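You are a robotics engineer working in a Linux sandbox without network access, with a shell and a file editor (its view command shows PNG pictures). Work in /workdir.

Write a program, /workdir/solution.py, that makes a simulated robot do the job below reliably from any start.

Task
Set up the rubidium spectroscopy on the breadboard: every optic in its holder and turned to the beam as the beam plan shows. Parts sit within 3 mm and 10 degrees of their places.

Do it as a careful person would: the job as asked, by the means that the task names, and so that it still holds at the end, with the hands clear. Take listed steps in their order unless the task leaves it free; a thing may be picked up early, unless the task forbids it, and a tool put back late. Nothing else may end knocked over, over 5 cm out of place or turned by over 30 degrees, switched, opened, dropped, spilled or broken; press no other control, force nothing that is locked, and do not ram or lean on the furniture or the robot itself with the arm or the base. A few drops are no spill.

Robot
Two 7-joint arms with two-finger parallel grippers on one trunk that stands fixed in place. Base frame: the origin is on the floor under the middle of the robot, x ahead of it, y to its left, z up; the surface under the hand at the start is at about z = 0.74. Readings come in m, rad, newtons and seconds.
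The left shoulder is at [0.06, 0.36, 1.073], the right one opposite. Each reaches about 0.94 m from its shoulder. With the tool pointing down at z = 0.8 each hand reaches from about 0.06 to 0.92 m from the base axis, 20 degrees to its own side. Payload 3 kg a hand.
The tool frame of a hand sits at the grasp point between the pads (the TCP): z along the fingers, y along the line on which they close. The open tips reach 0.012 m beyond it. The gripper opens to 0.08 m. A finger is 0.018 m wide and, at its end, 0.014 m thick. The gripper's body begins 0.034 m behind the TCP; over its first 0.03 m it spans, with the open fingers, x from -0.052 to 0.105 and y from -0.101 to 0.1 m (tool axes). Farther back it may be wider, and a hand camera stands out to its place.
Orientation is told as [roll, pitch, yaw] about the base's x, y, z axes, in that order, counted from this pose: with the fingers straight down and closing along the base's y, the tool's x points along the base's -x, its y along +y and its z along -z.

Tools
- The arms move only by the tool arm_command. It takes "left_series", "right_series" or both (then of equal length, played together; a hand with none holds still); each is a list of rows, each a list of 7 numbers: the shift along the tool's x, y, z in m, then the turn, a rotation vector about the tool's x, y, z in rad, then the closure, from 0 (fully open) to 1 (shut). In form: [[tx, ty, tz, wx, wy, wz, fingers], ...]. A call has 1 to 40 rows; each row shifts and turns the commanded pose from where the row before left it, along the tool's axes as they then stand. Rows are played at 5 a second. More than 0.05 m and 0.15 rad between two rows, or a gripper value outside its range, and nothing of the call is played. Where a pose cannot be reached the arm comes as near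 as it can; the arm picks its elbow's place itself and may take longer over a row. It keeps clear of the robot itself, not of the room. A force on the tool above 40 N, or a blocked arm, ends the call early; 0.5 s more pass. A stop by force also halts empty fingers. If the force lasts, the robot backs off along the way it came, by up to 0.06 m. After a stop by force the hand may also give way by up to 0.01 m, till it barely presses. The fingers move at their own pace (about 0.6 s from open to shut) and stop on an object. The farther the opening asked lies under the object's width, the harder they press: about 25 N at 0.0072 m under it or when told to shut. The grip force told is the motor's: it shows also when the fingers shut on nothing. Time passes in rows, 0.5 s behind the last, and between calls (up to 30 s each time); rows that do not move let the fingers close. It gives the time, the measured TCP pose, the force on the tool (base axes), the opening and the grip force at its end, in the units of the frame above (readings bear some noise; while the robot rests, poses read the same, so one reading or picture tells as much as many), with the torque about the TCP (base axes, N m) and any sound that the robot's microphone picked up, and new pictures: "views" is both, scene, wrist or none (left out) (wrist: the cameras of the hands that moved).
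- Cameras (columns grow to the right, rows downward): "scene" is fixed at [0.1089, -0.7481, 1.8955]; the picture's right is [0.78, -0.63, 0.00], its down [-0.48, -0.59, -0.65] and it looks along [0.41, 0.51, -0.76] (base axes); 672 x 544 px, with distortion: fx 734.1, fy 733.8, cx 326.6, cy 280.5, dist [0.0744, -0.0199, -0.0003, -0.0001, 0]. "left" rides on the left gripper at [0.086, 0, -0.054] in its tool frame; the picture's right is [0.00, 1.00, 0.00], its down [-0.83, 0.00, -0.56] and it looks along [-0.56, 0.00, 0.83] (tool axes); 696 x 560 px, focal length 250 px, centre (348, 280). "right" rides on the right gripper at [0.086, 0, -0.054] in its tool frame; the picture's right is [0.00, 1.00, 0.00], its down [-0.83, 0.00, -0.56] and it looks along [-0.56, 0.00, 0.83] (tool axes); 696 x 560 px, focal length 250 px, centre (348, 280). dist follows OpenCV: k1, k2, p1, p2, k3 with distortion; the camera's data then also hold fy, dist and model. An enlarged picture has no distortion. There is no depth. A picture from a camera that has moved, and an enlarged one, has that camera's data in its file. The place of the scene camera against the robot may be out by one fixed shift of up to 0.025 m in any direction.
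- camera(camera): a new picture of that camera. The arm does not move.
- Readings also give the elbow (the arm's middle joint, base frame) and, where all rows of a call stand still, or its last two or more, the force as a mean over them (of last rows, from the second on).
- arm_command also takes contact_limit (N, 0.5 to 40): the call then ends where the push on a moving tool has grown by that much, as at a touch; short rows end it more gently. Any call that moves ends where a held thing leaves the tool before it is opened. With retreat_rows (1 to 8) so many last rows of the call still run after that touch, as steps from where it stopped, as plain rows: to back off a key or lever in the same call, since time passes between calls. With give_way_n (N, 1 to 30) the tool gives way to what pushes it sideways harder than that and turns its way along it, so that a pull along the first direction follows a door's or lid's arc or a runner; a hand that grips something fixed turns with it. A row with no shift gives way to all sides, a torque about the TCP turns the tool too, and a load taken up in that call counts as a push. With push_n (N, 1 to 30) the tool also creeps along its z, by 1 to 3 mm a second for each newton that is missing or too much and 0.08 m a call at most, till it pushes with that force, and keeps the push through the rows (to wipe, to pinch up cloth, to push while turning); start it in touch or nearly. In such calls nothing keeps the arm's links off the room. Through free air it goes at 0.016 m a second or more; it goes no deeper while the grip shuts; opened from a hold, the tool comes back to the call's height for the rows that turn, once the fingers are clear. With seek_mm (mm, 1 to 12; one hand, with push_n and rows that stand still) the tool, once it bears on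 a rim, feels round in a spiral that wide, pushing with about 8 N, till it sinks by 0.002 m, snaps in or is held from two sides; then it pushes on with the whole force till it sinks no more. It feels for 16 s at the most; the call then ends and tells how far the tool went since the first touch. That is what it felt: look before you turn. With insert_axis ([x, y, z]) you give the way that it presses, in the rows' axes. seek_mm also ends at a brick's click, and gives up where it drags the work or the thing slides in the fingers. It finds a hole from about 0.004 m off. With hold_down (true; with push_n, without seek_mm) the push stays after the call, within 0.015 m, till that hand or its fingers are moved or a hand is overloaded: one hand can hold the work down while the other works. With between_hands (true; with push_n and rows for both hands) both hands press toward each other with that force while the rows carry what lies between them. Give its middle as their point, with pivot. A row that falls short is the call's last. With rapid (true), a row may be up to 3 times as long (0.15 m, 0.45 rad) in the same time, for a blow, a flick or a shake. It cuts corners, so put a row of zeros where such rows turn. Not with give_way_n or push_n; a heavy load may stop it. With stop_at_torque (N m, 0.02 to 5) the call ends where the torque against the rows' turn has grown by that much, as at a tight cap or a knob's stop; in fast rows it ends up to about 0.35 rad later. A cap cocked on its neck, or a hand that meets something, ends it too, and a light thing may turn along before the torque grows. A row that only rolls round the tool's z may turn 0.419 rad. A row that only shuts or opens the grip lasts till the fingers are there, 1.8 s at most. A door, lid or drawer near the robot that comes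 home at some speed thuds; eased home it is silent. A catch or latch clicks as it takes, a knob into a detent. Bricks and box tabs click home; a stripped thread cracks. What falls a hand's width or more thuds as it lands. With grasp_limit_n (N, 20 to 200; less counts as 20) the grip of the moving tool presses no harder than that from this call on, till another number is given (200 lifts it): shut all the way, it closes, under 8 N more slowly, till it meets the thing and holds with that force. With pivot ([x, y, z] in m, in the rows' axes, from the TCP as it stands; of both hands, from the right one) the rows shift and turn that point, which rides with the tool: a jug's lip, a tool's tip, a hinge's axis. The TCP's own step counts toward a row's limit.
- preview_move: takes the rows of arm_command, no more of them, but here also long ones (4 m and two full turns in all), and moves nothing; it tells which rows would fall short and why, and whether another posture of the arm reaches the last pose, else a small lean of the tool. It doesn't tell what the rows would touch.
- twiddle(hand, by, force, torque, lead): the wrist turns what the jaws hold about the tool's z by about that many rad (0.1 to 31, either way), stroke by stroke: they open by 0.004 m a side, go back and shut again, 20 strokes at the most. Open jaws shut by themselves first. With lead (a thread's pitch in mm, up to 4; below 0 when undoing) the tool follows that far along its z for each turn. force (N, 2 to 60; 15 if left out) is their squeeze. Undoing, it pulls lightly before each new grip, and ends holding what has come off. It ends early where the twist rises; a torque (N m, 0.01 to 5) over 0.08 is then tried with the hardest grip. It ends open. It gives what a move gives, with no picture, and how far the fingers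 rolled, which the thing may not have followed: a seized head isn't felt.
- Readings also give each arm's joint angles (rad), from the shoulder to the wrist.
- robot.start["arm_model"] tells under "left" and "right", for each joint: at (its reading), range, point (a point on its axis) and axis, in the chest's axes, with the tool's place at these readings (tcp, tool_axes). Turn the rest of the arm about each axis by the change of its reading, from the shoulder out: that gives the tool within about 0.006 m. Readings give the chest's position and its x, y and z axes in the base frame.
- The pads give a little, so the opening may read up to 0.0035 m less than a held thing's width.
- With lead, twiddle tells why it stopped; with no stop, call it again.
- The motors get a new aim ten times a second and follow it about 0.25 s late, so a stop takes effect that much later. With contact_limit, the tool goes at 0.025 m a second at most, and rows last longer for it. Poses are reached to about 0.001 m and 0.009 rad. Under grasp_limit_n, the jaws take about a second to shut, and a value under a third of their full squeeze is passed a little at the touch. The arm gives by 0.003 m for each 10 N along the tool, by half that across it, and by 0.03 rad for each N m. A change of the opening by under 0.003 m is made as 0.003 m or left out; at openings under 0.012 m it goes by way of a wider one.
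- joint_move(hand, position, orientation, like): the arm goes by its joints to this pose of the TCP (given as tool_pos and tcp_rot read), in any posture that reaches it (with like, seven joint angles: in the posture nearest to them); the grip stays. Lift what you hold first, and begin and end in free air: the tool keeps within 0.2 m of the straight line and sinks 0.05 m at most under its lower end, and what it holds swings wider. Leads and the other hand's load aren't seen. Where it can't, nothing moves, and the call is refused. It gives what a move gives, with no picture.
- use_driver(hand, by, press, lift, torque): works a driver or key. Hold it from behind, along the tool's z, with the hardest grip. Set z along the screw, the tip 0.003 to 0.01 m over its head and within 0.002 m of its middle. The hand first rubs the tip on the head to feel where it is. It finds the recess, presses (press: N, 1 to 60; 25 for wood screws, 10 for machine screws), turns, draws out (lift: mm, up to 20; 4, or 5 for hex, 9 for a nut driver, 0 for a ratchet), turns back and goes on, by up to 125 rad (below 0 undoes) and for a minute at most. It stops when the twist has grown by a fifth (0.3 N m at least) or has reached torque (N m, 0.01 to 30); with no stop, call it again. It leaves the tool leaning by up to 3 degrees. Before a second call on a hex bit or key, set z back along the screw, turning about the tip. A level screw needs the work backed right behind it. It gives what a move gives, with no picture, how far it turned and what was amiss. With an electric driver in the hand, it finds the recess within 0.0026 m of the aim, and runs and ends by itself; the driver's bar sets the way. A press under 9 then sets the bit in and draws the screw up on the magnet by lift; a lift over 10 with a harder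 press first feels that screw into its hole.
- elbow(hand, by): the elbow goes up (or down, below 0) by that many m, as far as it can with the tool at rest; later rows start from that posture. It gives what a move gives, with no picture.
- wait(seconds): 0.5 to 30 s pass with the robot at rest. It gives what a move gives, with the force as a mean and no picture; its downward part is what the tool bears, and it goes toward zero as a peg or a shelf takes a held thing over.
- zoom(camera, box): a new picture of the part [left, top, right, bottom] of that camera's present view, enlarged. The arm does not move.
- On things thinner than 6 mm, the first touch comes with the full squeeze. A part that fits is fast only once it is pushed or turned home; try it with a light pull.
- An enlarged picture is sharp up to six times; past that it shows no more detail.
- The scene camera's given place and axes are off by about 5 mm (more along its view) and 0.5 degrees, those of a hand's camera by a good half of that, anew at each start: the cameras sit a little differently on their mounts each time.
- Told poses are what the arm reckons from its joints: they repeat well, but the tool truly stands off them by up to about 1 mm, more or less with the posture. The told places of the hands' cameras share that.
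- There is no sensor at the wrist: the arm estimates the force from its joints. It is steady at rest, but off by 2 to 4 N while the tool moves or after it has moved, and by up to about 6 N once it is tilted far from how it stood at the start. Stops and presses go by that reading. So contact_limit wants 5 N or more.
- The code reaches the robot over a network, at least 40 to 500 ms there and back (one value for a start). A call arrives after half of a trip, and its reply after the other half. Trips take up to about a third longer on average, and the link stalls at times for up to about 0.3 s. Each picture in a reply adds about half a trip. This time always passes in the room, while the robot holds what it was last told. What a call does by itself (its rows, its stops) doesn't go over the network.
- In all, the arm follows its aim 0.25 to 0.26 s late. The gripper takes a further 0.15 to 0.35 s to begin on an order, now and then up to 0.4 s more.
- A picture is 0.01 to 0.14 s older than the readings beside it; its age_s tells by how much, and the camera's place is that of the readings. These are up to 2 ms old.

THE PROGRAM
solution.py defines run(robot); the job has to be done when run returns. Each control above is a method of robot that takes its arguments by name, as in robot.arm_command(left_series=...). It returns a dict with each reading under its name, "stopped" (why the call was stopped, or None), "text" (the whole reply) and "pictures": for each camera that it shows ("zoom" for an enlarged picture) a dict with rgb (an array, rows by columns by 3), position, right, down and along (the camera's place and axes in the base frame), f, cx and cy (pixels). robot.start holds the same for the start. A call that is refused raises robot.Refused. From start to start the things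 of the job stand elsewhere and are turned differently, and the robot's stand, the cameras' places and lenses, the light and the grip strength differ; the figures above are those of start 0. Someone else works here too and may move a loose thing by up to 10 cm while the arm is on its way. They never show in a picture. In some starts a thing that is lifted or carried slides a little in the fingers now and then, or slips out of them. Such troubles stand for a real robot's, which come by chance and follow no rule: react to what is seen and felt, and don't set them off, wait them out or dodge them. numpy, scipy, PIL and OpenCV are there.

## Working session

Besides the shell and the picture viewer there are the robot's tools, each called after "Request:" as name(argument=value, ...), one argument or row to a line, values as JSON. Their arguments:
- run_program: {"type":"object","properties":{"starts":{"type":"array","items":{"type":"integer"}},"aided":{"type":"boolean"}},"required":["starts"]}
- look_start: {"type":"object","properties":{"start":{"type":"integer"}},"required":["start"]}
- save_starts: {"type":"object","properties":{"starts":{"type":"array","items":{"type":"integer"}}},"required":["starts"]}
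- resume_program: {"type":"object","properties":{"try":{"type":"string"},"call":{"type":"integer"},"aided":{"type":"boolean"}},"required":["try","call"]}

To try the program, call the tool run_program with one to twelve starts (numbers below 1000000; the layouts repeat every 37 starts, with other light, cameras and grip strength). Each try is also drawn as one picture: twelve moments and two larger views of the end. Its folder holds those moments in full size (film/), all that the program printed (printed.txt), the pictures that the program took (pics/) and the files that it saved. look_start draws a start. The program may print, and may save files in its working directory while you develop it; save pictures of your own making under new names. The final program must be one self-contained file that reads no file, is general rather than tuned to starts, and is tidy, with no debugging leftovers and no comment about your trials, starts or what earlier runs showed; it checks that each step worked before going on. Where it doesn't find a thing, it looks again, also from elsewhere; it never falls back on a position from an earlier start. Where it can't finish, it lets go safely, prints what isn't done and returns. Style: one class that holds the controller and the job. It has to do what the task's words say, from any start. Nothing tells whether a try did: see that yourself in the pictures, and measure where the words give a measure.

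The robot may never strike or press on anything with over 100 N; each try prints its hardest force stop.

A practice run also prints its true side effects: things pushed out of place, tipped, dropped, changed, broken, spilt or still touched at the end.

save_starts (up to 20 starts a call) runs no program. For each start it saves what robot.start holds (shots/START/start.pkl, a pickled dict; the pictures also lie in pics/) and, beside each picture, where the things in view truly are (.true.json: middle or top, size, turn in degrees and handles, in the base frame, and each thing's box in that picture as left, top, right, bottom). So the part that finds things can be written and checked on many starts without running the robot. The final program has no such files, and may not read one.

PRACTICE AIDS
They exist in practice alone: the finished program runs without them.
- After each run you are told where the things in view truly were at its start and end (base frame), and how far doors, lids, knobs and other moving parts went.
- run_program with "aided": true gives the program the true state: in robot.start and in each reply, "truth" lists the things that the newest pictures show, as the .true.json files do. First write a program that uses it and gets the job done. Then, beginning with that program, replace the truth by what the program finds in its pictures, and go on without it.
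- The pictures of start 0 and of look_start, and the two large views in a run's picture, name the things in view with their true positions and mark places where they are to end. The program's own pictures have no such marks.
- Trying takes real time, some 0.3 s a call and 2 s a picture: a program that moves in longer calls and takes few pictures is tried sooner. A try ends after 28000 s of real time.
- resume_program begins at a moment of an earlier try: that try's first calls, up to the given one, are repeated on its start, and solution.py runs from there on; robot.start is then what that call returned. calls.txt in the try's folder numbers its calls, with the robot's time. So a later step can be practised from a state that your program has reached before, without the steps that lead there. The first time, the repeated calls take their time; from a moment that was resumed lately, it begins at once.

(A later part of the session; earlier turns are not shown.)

View /workdir/out/a.png

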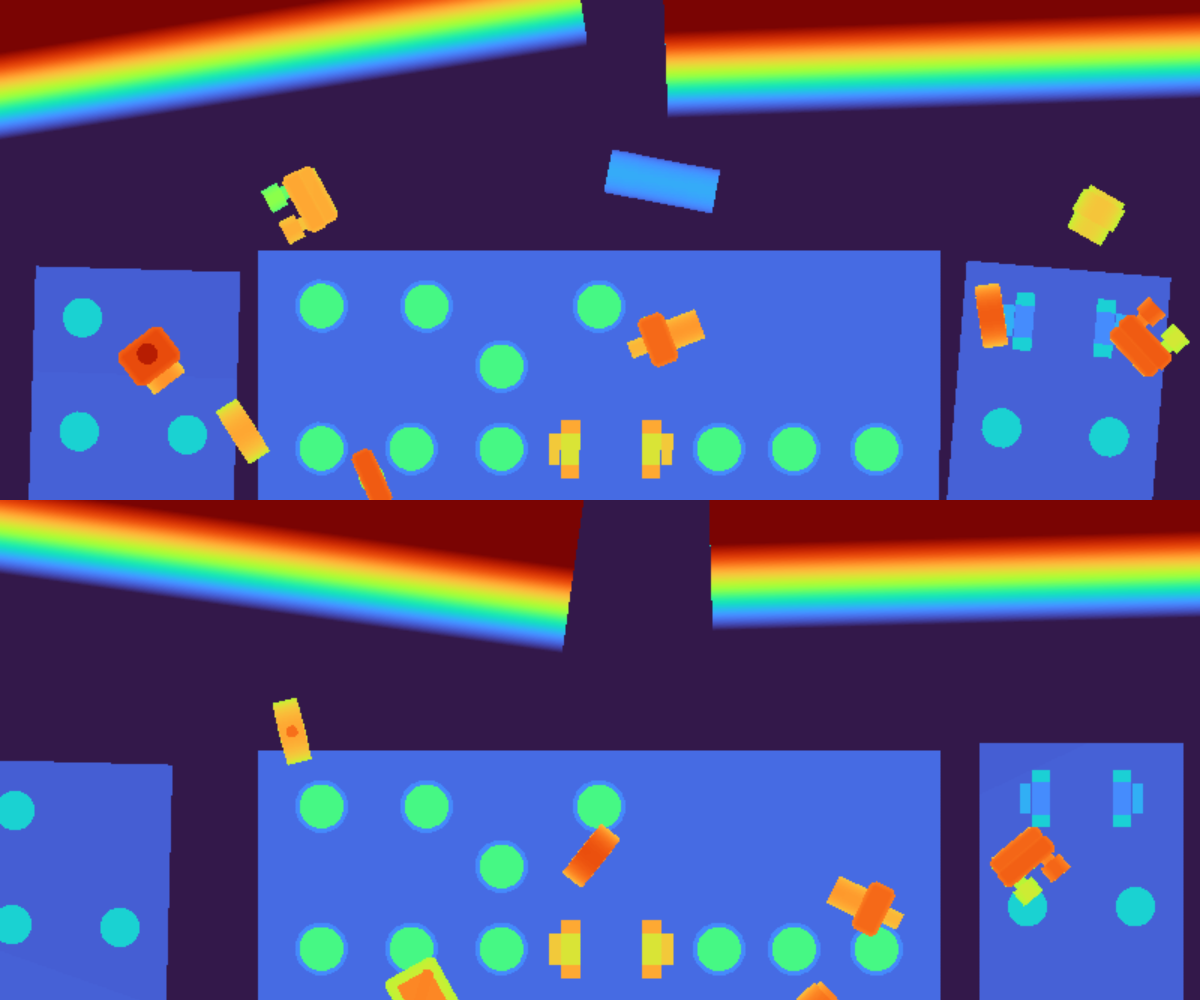

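```bash
cd /workdir && wc -l src/*.py && cat src/a_geometry.py src/b_models.py
```

```text
   165 src/a_geometry.py
    79 src/b_models.py
   495 src/c_vision.py
   231 src/d_grasp.py
   377 src/e_job.py
   220 src/f_steps.py
   295 src/g_steps.py
  1862 total
"""Sets up the rubidium spectroscopy on the breadboard.

The hand cameras find the board, the stands, the cards and the fourteen optics by matching solid models to the
pictures. Each optic is then measured from close by, taken with a grasp that clears its neighbours, measured again in
the fingers, lowered into its holder and checked. Lengths are in metres unless a table says millimetres.
"""
from functools import lru_cache
from itertools import product
from types import SimpleNamespace as Record

import cv2
import numpy as np
from scipy.ndimage import maximum_filter
from scipy.optimize import least_squares, linear_sum_assignment
from scipy.spatial import ConvexHull
from scipy.spatial.transform import Rotation

MM = 0.001
X, Y, Z = np.eye(3)


# ---------------------------------------------------------------- poses and solids

def length(vectors):
    return np.linalg.norm(vectors, axis=-1)


def unit(vectors):
    return vectors / np.maximum(length(vectors), 1e-12)[..., None]


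def turn(vectors):
    """Rotation matrices from rotation vectors."""
    vectors = np.asarray(vectors, float)
    return Rotation.from_rotvec(vectors.reshape(-1, 3)).as_matrix().reshape(*vectors.shape, 3)


def turn_of(matrices):
    return Rotation.from_matrix(matrices.reshape(-1, 3, 3)).as_rotvec().reshape(matrices.shape[:-1])


def about(axis, degrees):
    return turn(np.radians(degrees)[..., None] * axis)


def swing(start, end):
    """The least rotation that takes one direction to another."""
    axis = np.cross(start, end)
    if length(axis) < 1e-6:
        axis = np.cross(start, [0.36, 0.48, 0.8])
    return turn(unit(axis) * np.arctan2(length(np.cross(start, end)), start @ end))


def frame(position=(0, 0, 0), axes=np.eye(3)):
    position = np.asarray(position, float)
    pose = np.zeros(np.broadcast_shapes(position.shape[:-1], axes.shape[:-2]) + (4, 4))
    pose[..., :3, :3], pose[..., :3, 3], pose[..., 3, 3] = axes, position, 1
    return pose


def place(pose):
    return pose[..., :3, 3]


def axes_of(pose):
    return pose[..., :3, :3]


def inverse(pose):
    back = np.swapaxes(axes_of(pose), -1, -2)
    return frame(-(back @ place(pose)[..., None])[..., 0], back)


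def carry(pose, points):
    """Points moved by a pose, or by each of several poses."""
    shift = place(pose) if pose.ndim == 2 or np.ndim(points) == 1 else place(pose)[..., None, :]
    return points @ np.swapaxes(axes_of(pose), -1, -2) + shift


def nudged(pose, change, pivot):
    """A pose shifted by change[:3] and turned by change[3:] about a pivot."""
    return frame(pivot + change[..., :3], turn(change[..., 3:])) @ frame(-pivot) @ pose


def evenly(weights, count):
    """Indices spread over a list in proportion to its weights."""
    total = np.cumsum(weights + 1e-15)
    return np.searchsorted(total, (np.arange(count) + 0.5) / count * total[-1])


def solid(corners, tone):
    """A convex solid, from its corners in millimetres, with samples of its edges and of its skin."""
    hull = ConvexHull(np.asarray(corners, float) * MM)
    corners, normals = hull.points, hull.equations[:, :3]
    edges = []
    for face, triangle in enumerate(hull.simplices):
        for side, other in enumerate(hull.neighbors[face]):
            if other > face and normals[face] @ normals[other] < 0.9999:
                a, b = corners[np.delete(triangle, side)]
                count = int(np.clip(np.ceil(length(b - a) / 0.003), 1, 40))
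                rest = [*unit(b - a), *normals[face], *normals[other], length(b - a) / count]
                edges += [[*(a + (b - a) * (step + 0.5) / count), *rest] for step in range(count)]
    triangles = corners[hull.simplices]
    count = int(np.clip(hull.area / 0.003 ** 2, 12, 1000))
    faces = evenly(length(np.cross(triangles[:, 1] - triangles[:, 0], triangles[:, 2] - triangles[:, 0])), count)
    blend = np.random.default_rng(0).dirichlet(np.ones(3), count)
    skin = np.c_[np.einsum('ni,nij->nj', blend, triangles[faces]), normals[faces], np.full(count, hull.area / count)]
    planes = hull.equations[np.unique(hull.equations.round(5) + 0.0, axis=0, return_index=True)[1]]
    return Record(corners=corners, planes=planes, edges=np.array(edges), skin=skin, volume=hull.volume, tone=tone)


def box(centre, size, tone, chamfer=0.0):
    signs = np.array(list(product((-1, 1), repeat=3)))
    halves = np.array(size) / 2 - chamfer * (1 - np.eye(3)[:3 if chamfer else 1])
    return solid(np.concatenate([signs * half for half in halves]) + centre, tone)


def rod(centre, axis, diameter, span, tone, sides=24):
    angles = (np.arange(sides) + 0.5) * 2 * np.pi / sides
    rim = (np.outer(np.cos(angles), np.roll(axis, 1)) + np.outer(np.sin(angles), np.roll(axis, 2))) * diameter / 2
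    return solid(np.concatenate([rim + axis * span / 2, rim - axis * span / 2]) + centre, tone)


def shape(*solids):
    """Several solids as one rigid body; centre is that of its mass, head that of its first solid."""
    most = max(len(s.planes) for s in solids)
    corners = np.concatenate([s.corners for s in solids])
    centre = np.average([s.corners.mean(0) for s in solids], 0, [s.volume for s in solids])
    return Record(solids=solids, corners=corners, centre=centre, head=solids[0].corners.mean(0),
                  radius=length(corners - centre).max(),
                  planes=np.array([np.resize(s.planes, (most, 4)) for s in solids]),
                  tones=np.array([s.tone for s in solids]),
                  edges=np.concatenate([s.edges for s in solids]),
                  edge_owner=np.concatenate([np.full(len(s.edges), k) for k, s in enumerate(solids)]),
                  skin=np.concatenate([s.skin for s in solids]),
                  skin_owner=np.concatenate([np.full(len(s.skin), k) for k, s in enumerate(solids)]))


def hidden(body, points, owners, eye):
    """Which points of a body are hidden from the eye by its other solids."""
    start = body.planes[..., :3] @ points.T + body.planes[..., 3:]
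    end = (body.planes[..., :3] @ eye + body.planes[..., 3])[..., None]
    with np.errstate(divide='ignore', invalid='ignore'):
        at = start / (start - end)
    enter = np.where(start > 0, np.where(end > 0, 1, at), 0).max(1)
    leave = np.where((start <= 0) & (end > 0), at, 1).min(1)
    blocked = (leave - enter > 2e-3) & (body.tones != 'glass')[:, None]
    blocked[owners, np.arange(len(points))] = False
    return blocked.any(0)


def outline(body, eye, most=300):
    """The visible edges of a body: points, the directions across them, and which of them are silhouettes."""
    edges = body.edges
    ray = eye - edges[:, :3]
    first, second = (ray * edges[:, 6:9]).sum(1) > 0, (ray * edges[:, 9:12]).sum(1) > 0
    rim = first != second
    crease = first & second & ((edges[:, 6:9] * edges[:, 9:12]).sum(1) < 0.8)
    keep = np.flatnonzero(rim | crease)
    if len(keep) > 1:
        keep = keep[np.unique(evenly(edges[keep, 12] * length(np.cross(edges[keep, 3:6], unit(ray[keep]))), most))]
    keep = keep[~hidden(body, edges[keep, :3], body.edge_owner[keep], eye)]
    across = unit(np.cross(edges[keep, 3:6], ray[keep]))
    across *= np.sign((across * (edges[keep, 6:9] + edges[keep, 9:12])).sum(1))[:, None]
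    return edges[keep, :3], across, rim[keep]


# ---------------------------------------------------------------- the things on the bench (millimetres)

POST = rod((0, 0, 19), Z, 12.6, 38, 'steel')


def ring(tone, diameter, *more):
    return shape(rod((0, 0, 57), Y, diameter, 12, tone, 32), rod((0, 0, 57), Y, 24, 12.6, 'steel'), POST, *more)


def cradle(x, y, axis_height, floor):
    """The two forks and end stops that carry the cell."""
    solids = []
    for side in (-1, 1):
        for shift, size, top in (((0, 27), (34, 8), -12.5), ((-15, 27), (4, 8), -0.5), ((15, 27), (4, 8), -0.5),
                                 ((0, 37.5), (16, 3), -6.5)):
            height = axis_height + top - floor
            solids.append(box((x + shift[0], y + side * shift[1], floor + height / 2), (*size, height), 'silver'))
    return solids


# An optic's frame: origin under its post, z up, its front towards -y. The cell lies along x.
SHAPES = {
    'collimator': shape(box((0, 0, 55), (30, 14, 34), 'red', 1.8), rod((0, -17.4, 57), Y, 16, 20.8, 'brass'),
                        rod((0, 12.4, 57), Y, 7.5, 10.8, 'steel', 8), POST),
    'iris': ring('silver', 38, rod((0, 0, 57), Y, 9, 13, 'black', 12), rod((0, 0, 80), Z, 3.5, 8, 'steel', 8)),
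    'mirror': shape(box((0, 3.9, 57), (38, 10, 38), 'black', 1.8), box((0, -5.7, 57), (36, 6.6, 36), 'black', 1.3),
                    rod((0, -9.4, 57), Y, 29, 1, 'steel'),
                    *[rod((-s, 20.4, 57 + s), Y, 12.5, 7.4, 'steel', 10) for s in (-12, 12)],
                    *[rod((-s, 13, 57 + s), Y, 5, 8, 'brass', 8) for s in (-12, 12)], POST),
    'dump': shape(rod((0, 4, 57.3), Y, 22, 24, 'grey'), rod((0, -10, 57.3), Y, 21.6, 3.6, 'steel'),
                  *[rod((0, y, 57.3), Y, 27, 2, 'grey') for y in (1, 6, 11)],
                  box((0, 0, 43), (12, 12, 10), 'grey'), POST),
    'blue waveplate': ring('blue', 37.4),
    'yellow waveplate': ring('yellow', 37.4),
    'lens': ring('green', 37.6),
    'cube': shape(box((0, 0, 42), (34, 34, 8), 'teal', 1.8), box((0, 0, 56.3), (20, 20, 20.6), 'glass'),
                  solid([[s + t, s - t, z] for s in (-9.6, 9.6) for t in (-1, 1) for z in (66.2, 66.8)], 'black'),
                  POST),
    'cell': shape(*[rod((x, 0, 0), X, 25, 14.4, 'copper') for x in (-27.2, 27.2)],
                  rod((0, 0, 0), X, 24.6, 40, 'glass')),
    'filter': shape(box((0, 0, 56), (36, 10, 36), 'purple', 1.8), box((0, 0, 56), (24, 10.6, 24), 'black'), POST),
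    'photodiode': shape(box((0, 4, 58.3), (32, 24, 40.6), 'orange', 2.8), rod((0, -12.2, 57), Y, 22, 8.6, 'steel'),
                        rod((0, 6, 84), Z, 9.4, 11, 'steel', 12), POST),
}
ROUND_HEADS = ('iris', 'blue waveplate', 'yellow waveplate', 'lens', 'dump')
TWO_WAYS = ('iris', 'blue waveplate', 'yellow waveplate', 'lens', 'cube', 'cell', 'filter')

# The beam plan in the leaflet's order: optic, place on the board (x away from the robot, y left), turn in degrees.
PLAN = (('collimator', 95, 0, 180), ('iris', 95, 115, 0), ('mirror', 95, 185, -45), ('dump', 55, 65, -90),
        ('mirror', 0, 185, 45), ('blue waveplate', 0, 125, 0), ('cube', 0, 65, 90), ('cell', 0, -8, 90),
        ('yellow waveplate', 0, -80, 0), ('filter', 0, -130, 0), ('mirror', 0, -185, 180),
        ('mirror', -78, 65, 45), ('lens', -78, -20, 0), ('photodiode', -78, -105, 180))
BEAM_LINES = (((95, 0), (95, 185)), ((95, 185), (0, 185)), ((0, 185), (0, -185)),
              ((55, 65), (-78, 65)), ((-78, 65), (-78, -105)))
HOLES = np.array([[(i - 4.5) * 25, (j - 8.5) * 25, 0] for i in range(10) for j in range(18)
                  if not (i in (0, 9) and j in (0, 17))]) * MM

TABLE_TOP, BOARD_TOP = 0.740, 0.753
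TABLE = shape(box((145, 0, -23), (700, 1220, 20), 'table'))
BOARD = shape(box((0, 0, -6.5), (260, 450, 13), 'board'), *cradle(0, -8, 63, 0),
              *[rod((x, y, z / 2), Z, diameter, z, 'black', 16) for kind, x, y, _ in PLAN if kind != 'cell'
                for diameter, z in ((25, 30), (31, 5))])
SOCKETS = {1: [*product((-114, -38, 38), (-36, 36)), (114, 36)], -1: [*product((-114, -38, 38), (-36, 36))]}
STANDS = {side: shape(box((0, 0, 5.5), (290, 132, 11), 'white'), *(cradle(110, 0, 31, 11) if side < 0 else ()),
                      *[rod((x, y, 21), Z, 22, 20, 'silver', 16) for x, y in SOCKETS[side]]) for side in SOCKETS}
SEATS = {'holder': shape(rod((0, 0, 9), Z, 25, 30, 'black'), rod((0, 0, -3.5), Z, 31, 5, 'black')),
         'socket': shape(rod((0, 0, 10), Z, 22, 20, 'silver')),
         'cradle': shape(*[solid(one.corners[:, [1, 0, 2]] / MM, one.tone) for one in cradle(0, 0, 0, -63)])}
CARD = shape(solid([(x, y, z) for x, z in ((0, 0), (140, 265), (188, 0)) for y in (-210, 210)], 'white'))

# Colours against the board's grey: log brightness, log red over green, log blue over green.
TONES = {'red': (-0.8, 0.87, 0.0), 'orange': (-0.6, 0.53, -0.55), 'copper': (-0.5, 0.38, -0.3),
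         'brass': (-0.6, 0.18, -0.45), 'yellow': (-0.4, 0.14, -0.9), 'green': (-0.7, -0.64, -0.4),
         'teal': (-0.3, -0.62, 0.05), 'blue': (-0.5, -0.38, 0.66), 'purple': (-0.6, 0.34, 0.66),
         'black': (-1.35, -0.02, 0.08), 'grey': (-0.7, -0.02, 0.06), 'steel': (-0.7, -0.05, 0.12),
         'silver': (0.0, -0.03, 0.06), 'table': (-0.03, -0.21, 0.19), 'board': (0.1, 0.0, 0.0),
         'white': (0.35, -0.01, -0.02)}
```

```bash
cd /workdir && cat src/c_vision.py
```

```text
# ---------------------------------------------------------------- pictures

def project(view, points):
    """Pixels and depths of base-frame points in a view."""
    local = (points - place(view.pose)) @ axes_of(view.pose)
    depth = np.maximum(local[..., 2], 1e-3)
    return local[..., :2] / depth[..., None] * view.f + view.centre, depth


def sample(image, pixels, border=0.0):
    flat = pixels.reshape(-1, 2).astype(np.float32)
    grid = np.resize(flat, (len(flat) // 1024 + 1, 1024, 2))
    values = cv2.remap(image, grid, None, cv2.INTER_LINEAR, borderValue=(border,) * 4)
    return values.reshape(-1, *image.shape[2:])[:len(flat)].reshape(pixels.shape[:-1] + image.shape[2:])


def blur(image, sigma):
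    return cv2.GaussianBlur(image, (0, 0), sigma)


def paint(canvas, view, pose, solids, value):
    """Draws solids into a canvas of the view's size."""
    for one in solids:
        pixels, depth = project(view, carry(pose, one.corners))
        if depth.min() < 0.01:
            pixels, depth = project(view, carry(pose, np.r_[one.corners, one.edges[:, :3], one.skin[:, :3]]))
        if (depth >= 0.01).sum() > 2:
            cv2.fillConvexPoly(canvas, cv2.convexHull(pixels[depth >= 0.01].round().astype(np.int32)), value)


def develop(picture, mount, blockers):
    """A view from a picture; blockers are the poses and solids of the hand that hides some of it."""
    left, _, right = np.linalg.svd(np.array([picture['right'], picture['down'], picture['along']]).T)
    told = frame(picture['position'], left @ right)
    rgb = picture['rgb'].astype(np.float32)
    view = Record(told=told, pose=told @ mount, f=picture['f'], centre=np.array([picture['cx'], picture['cy']]) - 0.5,
                  log=blur(np.log(rgb + 14), 0.9), shade=None)
    covered = np.zeros(rgb.shape[:2], np.uint8)
    for pose, solids in blockers:
        paint(covered, view, pose, solids, 1)
    view.open = 1 - cv2.dilate(covered, np.ones((int(view.f / 20),) * 2, np.uint8))
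    return view


def shades(view):
    red, green, blue = cv2.split(view.log)
    return np.dstack([(red + green + blue) / 3, red - green, blue - green])


def likeness(shade, tone):
    """How well each pixel agrees with a colour, from 0 to 1."""
    bright, *chroma = TONES[tone]
    strength = np.hypot(*chroma)
    way = np.array(chroma) / strength if strength > 0.25 else np.array([-0.5, 0.87])
    spreads = {'steel': 0.6, 'black': 0.35, 'grey': 0.3, 'silver': 0.35}.get(tone, 0.55), \
        0.11 + 0.2 * strength, 0.06 + 0.1 * strength
    basis = np.array([[1, 0, 0], [0, *way], [0, -way[1], way[0]]]) / np.array(spreads)[:, None]
    apart = cv2.transform(shade, np.c_[basis, -basis @ TONES[tone]])
    if tone == 'black':
        apart[..., 0] = np.maximum(apart[..., 0], 0)
    return np.exp(-0.5 * cv2.transform(apart * apart, np.ones((1, 3))))


def explain(view, fixtures):
    """Works out a view's colours and where it shows nothing but the bare table, board or stands."""
    label = np.zeros(view.open.shape, np.uint8)
    floors = ('table', 'board', 'white')
    for thing in fixtures:
        if thing.body is not CARD:
            plate = thing.body.solids[0]
            paint(label, view, thing.pose, [plate], 0)
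            paint(label, view, thing.pose @ frame(Z * plate.corners[:, 2].max()) @ np.diag([1, 1, 0, 1]), [plate],
                  1 + floors.index(plate.tone))
    for thing in fixtures:
        paint(label, view, thing.pose, thing.body.solids[0 if thing.body is CARD else 1:], 0)
    view.bare = cv2.erode(view.open * (label > 0), np.ones((3, 3), np.uint8))
    apart = shades(view) - np.array([(0, 0, 0)] + [TONES[floor] for floor in floors], np.float32)[label]
    seen = apart[::4, ::4][view.bare[::4, ::4] > 0]
    light = np.median(seen, 0) if len(seen) > 20 else np.median(apart[::4, ::4], (0, 1))
    view.shade = shades(view) - light
    apart -= light
    small, local = apart[::4, ::4], np.zeros_like(apart[::4, ::4])
    for _ in range(3):
        weight = view.bare[::4, ::4] / (1 + (((small - local) / np.float32([0.25, 0.06, 0.07])) ** 2).sum(2)) ** 2
        for floor in (1, 2, 3):
            own = (label[::4, ::4] == floor)
            share = (weight * own).astype(np.float32)
            sigma = view.f / 50
            local[own] = (blur(small * share[..., None], sigma) / (blur(share, sigma) + 0.003)[..., None])[own]
    apart -= np.repeat(np.repeat(local, 4, 0), 4, 1)[:len(label), :label.shape[1]]
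    apart /= np.float32([0.28, 0.06, 0.07])
    view.plain = np.exp(-0.5 * cv2.transform(apart * apart, np.ones((1, 3))))


def evidence(view, kind, others):
    """Maps of how far each pixel speaks for each of an optic's colours, with the other optics masked out."""
    free = view.bare.copy()
    for other in others:
        paint(free, view, other.pose, other.body.solids, 0)
    free = cv2.erode(free, np.ones((2, 2), np.uint8)).astype(np.float32)
    maps = []
    for tone in palette(kind):
        like, vivid = likeness(view.shade, tone), np.hypot(*TONES[tone][1:]) > 0.3 and tone != 'brass'
        maps.append(free * (like - view.plain - 0.05 * float(vivid)) / (like + view.plain + 0.1))
    return Record(pose=view.pose, f=view.f, centre=view.centre, log=view.log, open=view.open, free=free,
                  maps=np.array(maps))


def shows(view, point, margin=0.015):
    """Is a point in the picture, with some room round it, and not behind the hand?"""
    pixels, depth = project(view, point + margin * np.r_[[[0, 0, 0]], axes_of(view.pose).T[:2], -axes_of(view.pose).T[:2]])
    return depth[0] > 0.03 and sample(view.open, pixels).sum() >= 4


def best_views(views, point, most=6):
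    near = [view for view in views if shows(view, point)]
    return sorted(near, key=lambda view: length(place(view.pose) - point) / view.f)[:most]


# ---------------------------------------------------------------- matching models to pictures

SIGHTS = unit(np.array([[np.cos(2.4 * k), np.sin(2.4 * k), np.tan(np.arcsin((k + 0.5) / 100 - 1))] for k in range(200)]))


def palette(kind):
    return sorted(set(SHAPES[kind].tones) - {'glass'})


@lru_cache(None)
def aspects(kind):
    """An optic's visible skin and outline as seen along each of SIGHTS."""
    body, table = SHAPES[kind], []
    skin, owner = (rows[body.tones[body.skin_owner] != 'glass'] for rows in (body.skin, body.skin_owner))
    for sight in SIGHTS:
        eye = body.centre + 0.25 * sight
        area = skin[:, 6] * np.maximum((skin[:, 3:6] * unit(eye - skin[:, :3])).sum(1), 0)
        front = area > 0
        area[front] *= ~hidden(body, skin[front, :3], owner[front], eye)
        spots = evenly(area, 60)
        points, across, rim = outline(body, eye, 200)
        edges = evenly(rim + 0.3, 60)
        table.append((skin[spots, :3], np.searchsorted(palette(kind), body.tones[owner[spots]]), area.sum(),
                      points[edges], across[edges]))
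    spots, tones, area, points, across = map(np.array, zip(*table))
    return Record(spots=spots, tones=tones, area=area / area.mean(), points=points, across=across)


@lru_cache(None)
def resting_ways(kind):
    """The poses, other than upright, in which an optic can lie on a flat top, with its head over the origin."""
    body = SHAPES[kind]
    hull = ConvexHull(body.corners)
    gaps = -(hull.equations[:, :3] @ body.centre + hull.equations[:, 3])
    feet = body.centre + hull.equations[:, :3] * gaps[:, None]
    stable = np.flatnonzero((feet @ hull.equations[:, :3].T + hull.equations[:, 3]).max(1) < 1e-5)
    downs, ways = [] if kind == 'cell' else [-Z], []
    for face in stable[np.argsort(gaps[stable])]:
        down = hull.equations[face, :3]
        twins = [down, down * (-1, -1, 1)] if kind in TWO_WAYS else [down]
        if all(twin @ other < 0.85 for twin in twins for other in downs):
            downs.append(down)
            ways.append(frame(Z * (gaps[face] - down @ (body.head - body.centre)), swing(down, -Z)) @ frame(-body.head))
    return np.array(ways[:1 if kind == 'cell' else 6])


def rate(kind, poses, clues, reach, excuse=0.7):
    """How well an optic in each pose agrees with the pictures' colours and edges; what can't be seen is excused."""
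    seen, total, weight = aspects(kind), np.zeros(len(poses)), 0.0
    for clue in clues:
        eye = carry(inverse(poses), place(clue.pose)) - SHAPES[kind].centre
        sight = (eye @ SIGHTS.T).argmax(1)
        size = np.array(clue.free.shape[::-1])
        pixels = project(clue, carry(poses, seen.spots[sight]))[0].round().astype(int).clip(0, size - 1)
        column, row = np.moveaxis(pixels, -1, 0)
        inside = (row > 0) & (column > 0) & (row < size[1] - 1) & (column < size[0] - 1)
        colour = (clue.maps[seen.tones[sight], row, column] * inside).mean(1) * np.sqrt(seen.area[sight])
        inner, outer = (project(clue, carry(poses, seen.points[sight] + side * reach * seen.across[sight]))[0]
                        for side in (-1, 1))
        step = ((sample(clue.log, inner) - sample(clue.log, outer)) ** 2).sum(2)
        free = sample(clue.free, inner) * sample(clue.open, outer)
        edge = (free * (step / (step + 0.08) - 0.3)).mean(1) / 0.7
        sharpness = min(clue.f / length(eye).mean(), 1500.0)
        total = total + sharpness * (colour + edge) / 2
        weight = weight + sharpness * (1 - excuse * (1 - free.mean(1)))
    return total / (weight + 500)


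def edges_near(view, pixels, normals, spread):
    """How far the picture's edges lie from the pixels along their normals, and how sure that is."""
    reach = int(np.ceil(2.5 * np.median(spread))) + 2
    steps = np.arange(-reach, reach + 1.0)
    profile = sample(view.log, pixels[:, None] + normals[:, None] * steps[:, None], np.nan)
    slope = np.nan_to_num(length(profile[:, 2:] - profile[:, :-2]))
    before, here, after = slope[:, :-2], slope[:, 1:-1], slope[:, 2:]
    peak = (here > before) & (here >= after)
    at = steps[2:-2] + peak * 0.5 * (before - after) / np.minimum(before - 2 * here + after, -1e-6)
    weight = peak * here ** 2 / (here ** 2 + 0.15 ** 2) * np.exp(-0.5 * (at / spread[:, None]) ** 2)
    total = weight.sum(1)
    return (weight * at).sum(1) / (total + 1e-9), total / (total + 0.3) * sample(view.open, pixels)


def refine(body, pose, views, slack, scales=(2, 2, 1.2, 1.2, 0.7, 0.7, 0.4, 0.4), axes=np.eye(3)):
    """Pulls a body's outline onto the edges in the views. Slack: how far it may shift and turn along the axes."""
    change, pivot, fitted, support = np.zeros(6), carry(pose, body.centre), pose, 0.0
    spring = np.kron(np.eye(2), axes) / np.array(slack)
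    for scale in scales:
        stiffness = spring @ spring.T
        pull, trust = -stiffness @ change, []
        for view in views:
            points, across, rim = outline(body, carry(inverse(fitted), place(view.pose)))
            if not len(points):
                continue
            points, across = carry(fitted, points), across @ axes_of(fitted).T
            pixels, depth = project(view, points)
            stride = (project(view, points + across * 1e-4)[0] - pixels) / 1e-4
            offset, sure = edges_near(view, pixels, unit(stride), np.clip(scale * MM * view.f / depth, 0.8, 25))
            sure *= depth > 0.02
            trust.append(sure[sample(view.open, pixels) > 0])
            lever = np.c_[across, np.cross(points - pivot - change[:3], across)]
            weight = sure * np.where(rim, 0.2, 0.1) / (scale * MM + depth / view.f) ** 2
            stiffness += lever.T @ (lever * weight[:, None])
            pull += lever.T @ (weight * offset / np.maximum(length(stride), 1))
        change += 1.3 * np.linalg.solve(stiffness, pull)
        fitted, trust = nudged(pose, change, pivot), np.concatenate([[0.0], *trust])
        support = trust.mean()
    return fitted, support


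def grid_over(xs, ys, z):
    return np.stack(np.broadcast_arrays(xs[:, None], ys, z), -1)


def top_view(views, images, points, least=0.5):
    """The mean of the views' images at the given points."""
    total = count = 0.0
    for view, image in zip(views, images):
        pixels = project(view, points)[0]
        seen = sample(view.open, pixels)
        total, count = total + sample(image, pixels) * seen, count + seen
    return (total / (count + least)).astype(np.float32)


def best_match(picture, points, stencil, turns):
    """The place and turn at which a stencil (x, y and weight of each of its points) best matches a top view."""
    cell, found = length(points[1, 0] - points[0, 0]), []
    half = int(length(stencil[:, :2]).max() / cell) + 1
    for degrees in turns:
        kernel = np.zeros((2 * half + 1,) * 2, np.float32)
        cells = (stencil[:, :2] @ about(Z, degrees)[:2, :2].T / cell).round().astype(int) + half
        np.add.at(kernel, tuple(cells.T), stencil[:, 2] / np.abs(stencil[:, 2]).sum())
        match = cv2.filter2D(picture, -1, kernel, borderType=cv2.BORDER_CONSTANT)
        found.append((match.max(), degrees, np.unravel_index(match.argmax(), match.shape)))
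    score, degrees, index = max(found)
    return frame(points[index], about(Z, degrees)), score


def find_board(views):
    """The board's pose, from the red beam lines drawn on it."""
    points = grid_over(np.arange(0.25, 1.1, 0.002), np.arange(-0.6, 0.6, 0.002), BOARD_TOP)
    redness = [np.clip(view.log[..., 0] - view.log[..., 1:].max(2), 0, 0.4) for view in views]
    red = top_view(views, redness, points)
    lines = np.concatenate([np.linspace(a, b, int(length(np.subtract(a, b)))) for a, b in BEAM_LINES]) * MM
    return best_match(blur(red, 1.5) - blur(red, 5), points, np.c_[lines, np.ones(len(lines))], range(-20, 21))


def find_holes(view, board, reach):
    """The board's threaded holes that a view shows clearly, with their pixels; reach is in millimetres."""
    pixels, depth = project(view, carry(board, HOLES))
    steep = np.abs(unit(carry(board, HOLES) - place(view.pose))[:, 2])
    clear = (sample(cv2.erode(view.open, np.ones((31, 31), np.uint8), borderValue=0), pixels) > 0)
    half, inner = 2 * reach + 16, 2 * reach
    steps = np.arange(-half, half + 1) * MM / 2
    circle = length(np.moveaxis(np.mgrid[-15:16, -15:16], 0, -1)).round() == 14
    grey, found = view.log.mean(2), []
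    for hole in HOLES[clear & (view.f / depth * steep > 500)]:
        patch = sample(grey, project(view, carry(board, hole + grid_over(steps, steps, 0.0)))[0])
        dark = blur(patch, 6) - blur(patch, 2.4)
        i, j = np.add(np.unravel_index(dark[16:-16, 16:-16].argmax(), (2 * inner + 1,) * 2), 16)
        if max(abs(i - half), abs(j - half)) < inner and dark[i, j] > 0.08 \
                and patch[i - 15:i + 16, j - 15:j + 16][circle].std() < 0.11:
            fine = [0.5 * (a - c) / (a - 2 * b + c) for a, b, c in (dark[i - 1:i + 2, j], dark[i, j - 1:j + 2])]
            spot = hole + np.r_[np.add(fine, (i, j)) - half, 0] * MM / 2
            found.append([*hole, *project(view, carry(board, spot))[0]])
    return np.array(found).reshape(-1, 5)


def calibrate(views, board):
    """Corrects the board's pose and the cameras' mounts until the holes agree in all views."""
    def unpack(values):
        mounts = {side: frame(six[:3], turn(six[3:])) for side, six in ((1, values[:6]), (-1, values[6:12]))}
        for view in views:
            view.pose = view.told @ mounts[view.side]
        return board @ frame([*values[12:14], 0], turn(Z * values[14])), mounts

    def misses(values):
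        pose, rows = unpack(values)[0], []
        for view, holes in sightings:
            pixels, depth = project(view, carry(pose, holes[:, :3]))
            rows.append(((pixels - holes[:, 3:]) * depth[:, None] / view.f / MM).ravel())
        return np.concatenate(rows + [values[:12] / 0.008])

    values = np.zeros(15)
    for reach in (11, 7, 4):
        pose = unpack(values)[0]
        sightings = [(view, find_holes(view, pose, reach)) for view in views]
        values = least_squares(misses, values, loss='soft_l1', f_scale=0.3, x_scale=0.001).x
    agreeing = (length(misses(values)[:-12].reshape(-1, 2)) < 1).sum()
    return *unpack(values), agreeing


def outline_stencil(inside, outside):
    """A stencil that is positive in one rectangle and negative in the rest of another (x0, x1, y0, y1)."""
    x, y = np.mgrid[outside[0]:outside[1]:0.002, outside[2]:outside[3]:0.002].reshape(2, -1)
    within = (x > inside[0]) & (x < inside[1]) & (y > inside[2]) & (y < inside[3])
    return np.c_[x, y, np.where(within, 1 / within.sum(), -1 / (~within).sum())]


def find_furniture(views, board):
    """The stands beside the board and the cards behind it."""
    table = Record(body=TABLE, pose=board)
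    for view in views:
        explain(view, [table, Record(body=BOARD, pose=board)])
    whiteness = [np.clip((view.shade[..., 1] + 0.16) / 0.1, 0, 1) * np.clip(view.shade[..., 0] / 0.4 + 1, 0, 1)
                 for view in views]
    found = []
    for side in (1, -1):
        searches = ((STANDS[side], 0.011, (-0.3, 0.25), (0.23, 0.6), (-0.145, 0.145, -0.066, 0.066),
                     (-0.16, 0.16, -0.081, 0.081), range(-40, 41, 2)),
                    (CARD, 0.0, (0.14, 0.5), (-0.1, 0.6), (0, 0.03, -0.21, 0.21),
                     (-0.02, 0.03, -0.23, 0.23), range(-20, 21, 2)))
        for body, height, xs, ys, inside, outside, turns in searches:
            points = place(board) * (1, 1, 0) + grid_over(np.arange(*xs, 0.003), np.sort(side * np.arange(*ys, 0.003)),
                                                          TABLE_TOP + height)
            pose, score = best_match(top_view(views, whiteness, points, 0.01), points,
                                     outline_stencil(inside, outside), turns)
            pose, _ = refine(body, frame(-Z * height) @ pose, views, (0.02, 0.02, 1e-4, 1e-3, 1e-3, 0.1),
                             (4, 4, 3, 3, 2, 2, 1, 1))
            found.append(Record(body=body, pose=pose, side=side, score=score))
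    return found


def top_under(things, points, first_only=False):
    """The height of the highest solid under each point; with first_only, of the plates alone."""
    heights = np.full(len(points), TABLE_TOP)
    for thing in things:
        local = carry(inverse(thing.pose), points)
        for one in thing.body.solids[:1 if first_only else None]:
            low, high = one.corners.min(0), one.corners.max(0)
            over = ((local[:, :2] > low[:2]) & (local[:, :2] < high[:2])).all(1)
            heights[over] = np.maximum(heights[over], thing.pose[2, 3] + high[2])
    return heights


def peaks(score, count):
    found = np.argwhere((score == maximum_filter(score, 7)) & (score > 0.04))
    return found[np.argsort(-score[tuple(found.T)])[:count]]


def hot_spots(kind, clues, xs, ys, count):
    """The places where the pictures show most of an optic's head, or of a post if the head has no colour."""
    tone = 'steel' if kind == 'iris' else SHAPES[kind].tones[0]
    images = [blur(np.maximum(clue.maps[palette(kind).index(tone)], 0), clue.f / 70) for clue in clues]
    levels = np.arange(0.752, 0.815, 0.012)
    volume = np.array([top_view(clues, images, grid_over(xs, ys, z), 1.0) for z in levels])
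    spots = [(xs[i], ys[j], levels[volume[:, i, j].argmax()]) for i, j in peaks(volume.max(0), count)]
    if kind == 'iris':
        spots += [(xs[i], ys[j], 0.8) for i, j in peaks(np.sort(volume, 0)[1:4].mean(0), count)]
    return np.array(spots).reshape(-1, 3)


def improve(kind, pose, clues, spread, reach):
    """A random search for a better pose near the given one."""
    random, spread = np.random.default_rng(0), np.array(spread)
    for shrink in (1, 0.8, 0.6, 0.4):
        changes = random.normal(size=(120, 6)) * spread * shrink
        pivot = carry(pose, SHAPES[kind].centre)
        scores = rate(kind, nudged(pose, changes, pivot), clues, reach)
        pose = nudged(pose, changes[np.argsort(-scores)[:6]].mean(0), pivot)
    return pose


def unrolled(kind, pose):
    """The pose itself; for the cell, whose roll means nothing, the pose with its z on top."""
    if kind != 'cell':
        return pose
    side = unit(np.cross(Z, pose[:3, 0]))
    return frame(place(pose), np.c_[pose[:3, 0], side, np.cross(pose[:3, 0], side)])


def rolled(kind, pose, degrees):
    """An optic turned about the axis of its head."""
    return pose @ frame(SHAPES[kind].head, about(Y, degrees)) @ frame(-SHAPES[kind].head)


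def settle(kind, pose, clues):
    """The best fit near a pose, as a sighting with its score and the share of its outline that edges support."""
    upright = kind != 'cell' and pose[2, 2] > 0.995
    slack = (0.005, 0.005, 0.001, 0.01, 0.01, 0.3) if upright else (0.005, 0.005, 0.005, 0.2, 0.2, 0.3)
    pose, support = refine(SHAPES[kind], pose, clues, slack)
    if kind in ROUND_HEADS and not upright:
        poses = rolled(kind, pose, np.arange(0, 360, 3))
        pose, support = refine(SHAPES[kind], poses[rate(kind, poses, clues, 0.0013, 0).argmax()], clues, slack)
    pose = unrolled(kind, pose)
    return Record(kind=kind, body=SHAPES[kind], pose=pose, support=support,
                  score=rate(kind, pose[None], clues, 0.0013)[0])


def sunk_in(body, pose, things):
    """The share of a body's skin that lies well inside other things, or under the table."""
    points = carry(pose, body.skin[::3, :3])
    inside = points[:, 2] < TABLE_TOP - 0.003
    for thing in things:
        if length(carry(thing.pose, thing.body.centre) - carry(pose, body.centre)) < body.radius + thing.body.radius:
            planes = thing.body.planes
            inside |= ((planes[..., :3] @ carry(inverse(thing.pose), points).T + planes[..., 3:]).max(1) < -0.002).any(0)
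    return inside.mean()


def afloat(body, pose, things):
    """How far a body is from resting on the table or on any of the things."""
    points = carry(pose, body.skin[::2, :3])
    return max((points[:, 2] - top_under(things, points)).min(), 0)


def usual_poses(kind, spot, plates, seats, steps):
    """Groups of poses of an optic with its head near a spot, standing, seated or lying, each with its spread."""
    body, groups = SHAPES[kind], []
    points = spot + grid_over(steps, steps, 0.0).reshape(-1, 3)
    points[:, 2] = top_under(plates, points, True)
    turns = frame(axes=about(Z, np.arange(0, 360, 20)))
    for height in np.unique(points[:, 2].round(4)):
        level = frame(np.c_[points[:, :2], np.full(len(points), height)])
        if kind != 'cell' and spot[2] > 0.77:
            groups.append((level[:, None] @ turns @ frame(-body.head * (1, 1, 0)), (0.002, 0.002, 0, 0, 0, 0.15)))
    for seat in seats:
        near = length((place(seat.pose) - spot)[:2]) < 0.015 + length(body.head[:2])
        if near and (seat.kind == 'cell') == (kind == 'cell'):
            groups.append((seat.pose @ turns, (0.0005, 0.0005, 0, 0, 0, 0.15)))
    if spot[2] < 0.795:
        groups += [(frame(points[::2])[:, None] @ turns @ way, (0.003, 0.003, 0.003, 0.12, 0.12, 0.15))
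                   for way in resting_ways(kind)]
    return groups


def odd_poses(kind, spot, steps):
    """Poses of an optic that has fallen and leans on something, with its head near a spot."""
    turns = frame(axes=Rotation.random(400, random_state=0).as_matrix()) @ frame(-SHAPES[kind].head)
    return [(frame(spot + shift) @ turns, (0.003, 0.003, 0.003, 0.18, 0.18, 0.18))
            for shift in product(0.7 * steps[::2], repeat=3)]


def guesses_among(kind, groups, clues):
    """The likeliest pose of each group, and the likeliest that is turned otherwise."""
    found = []
    for poses, spread in groups:
        poses = poses.reshape(-1, 4, 4)
        scores = rate(kind, poses, clues, 0.003)
        apart = length(turn_of(axes_of(poses) @ axes_of(poses[scores.argmax()]).T)) > 1
        found += [Record(score=scores[index], pose=poses[index], spread=spread)
                  for index in (scores.argmax(), np.where(apart, scores, -1).argmax())]
    return found


def best_sighting(kind, spots, clues, things, poses_at):
    """The best fit that can be had from the poses near any of the spots; its pose is None if there is none."""
    body, best, steps = SHAPES[kind], Record(score=0.1, pose=None), np.arange(-8, 9, 4) * MM
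    for tries in (8, 4):
        guesses = [guess for spot in spots if best_views(clues, spot)
                   for guess in guesses_among(kind, poses_at(spot, steps), best_views(clues, spot, 5))]
        guesses.sort(key=lambda guess: -guess.score)
        for guess in guesses[:tries]:
            near = best_views(clues, carry(guess.pose, body.head))
            if guess.score > 0.5 * guesses[0].score and near:
                sighting = settle(kind, improve(kind, guess.pose, near, guess.spread, 0.002), near)
                sighting.score -= 2 * sunk_in(body, sighting.pose, things) + 15 * afloat(body, sighting.pose, things)
                best = max(best, sighting, key=lambda one: one.score)
        if best.pose is None:
            break
        spots, steps = [carry(best.pose, body.head)], steps / 2
    return best


def search(kind, spots, clues, fixtures, others, seats, strict):
    """The best sighting of an optic near any of the spots, or None; unless strict, also a faint or a leaning one."""
    plates, things = [thing for thing in fixtures if thing.body is not CARD], [*fixtures, *others]
    best = best_sighting(kind, spots, clues, things, lambda spot, steps: usual_poses(kind, spot, plates, seats, steps))
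    faint = best.score < 0.33
    if (not strict) if faint else best.pose[2, 2] < 0.99:
        spots = spots[:4] if faint else [carry(best.pose, best.body.head)]
        odd = best_sighting(kind, spots, clues, things, lambda spot, steps: odd_poses(kind, spot, steps))
        if odd.score > max(best.score + 0.03, 0.25):
            return odd
    return best if best.score > (0.33 if strict else 0.2) else None
```

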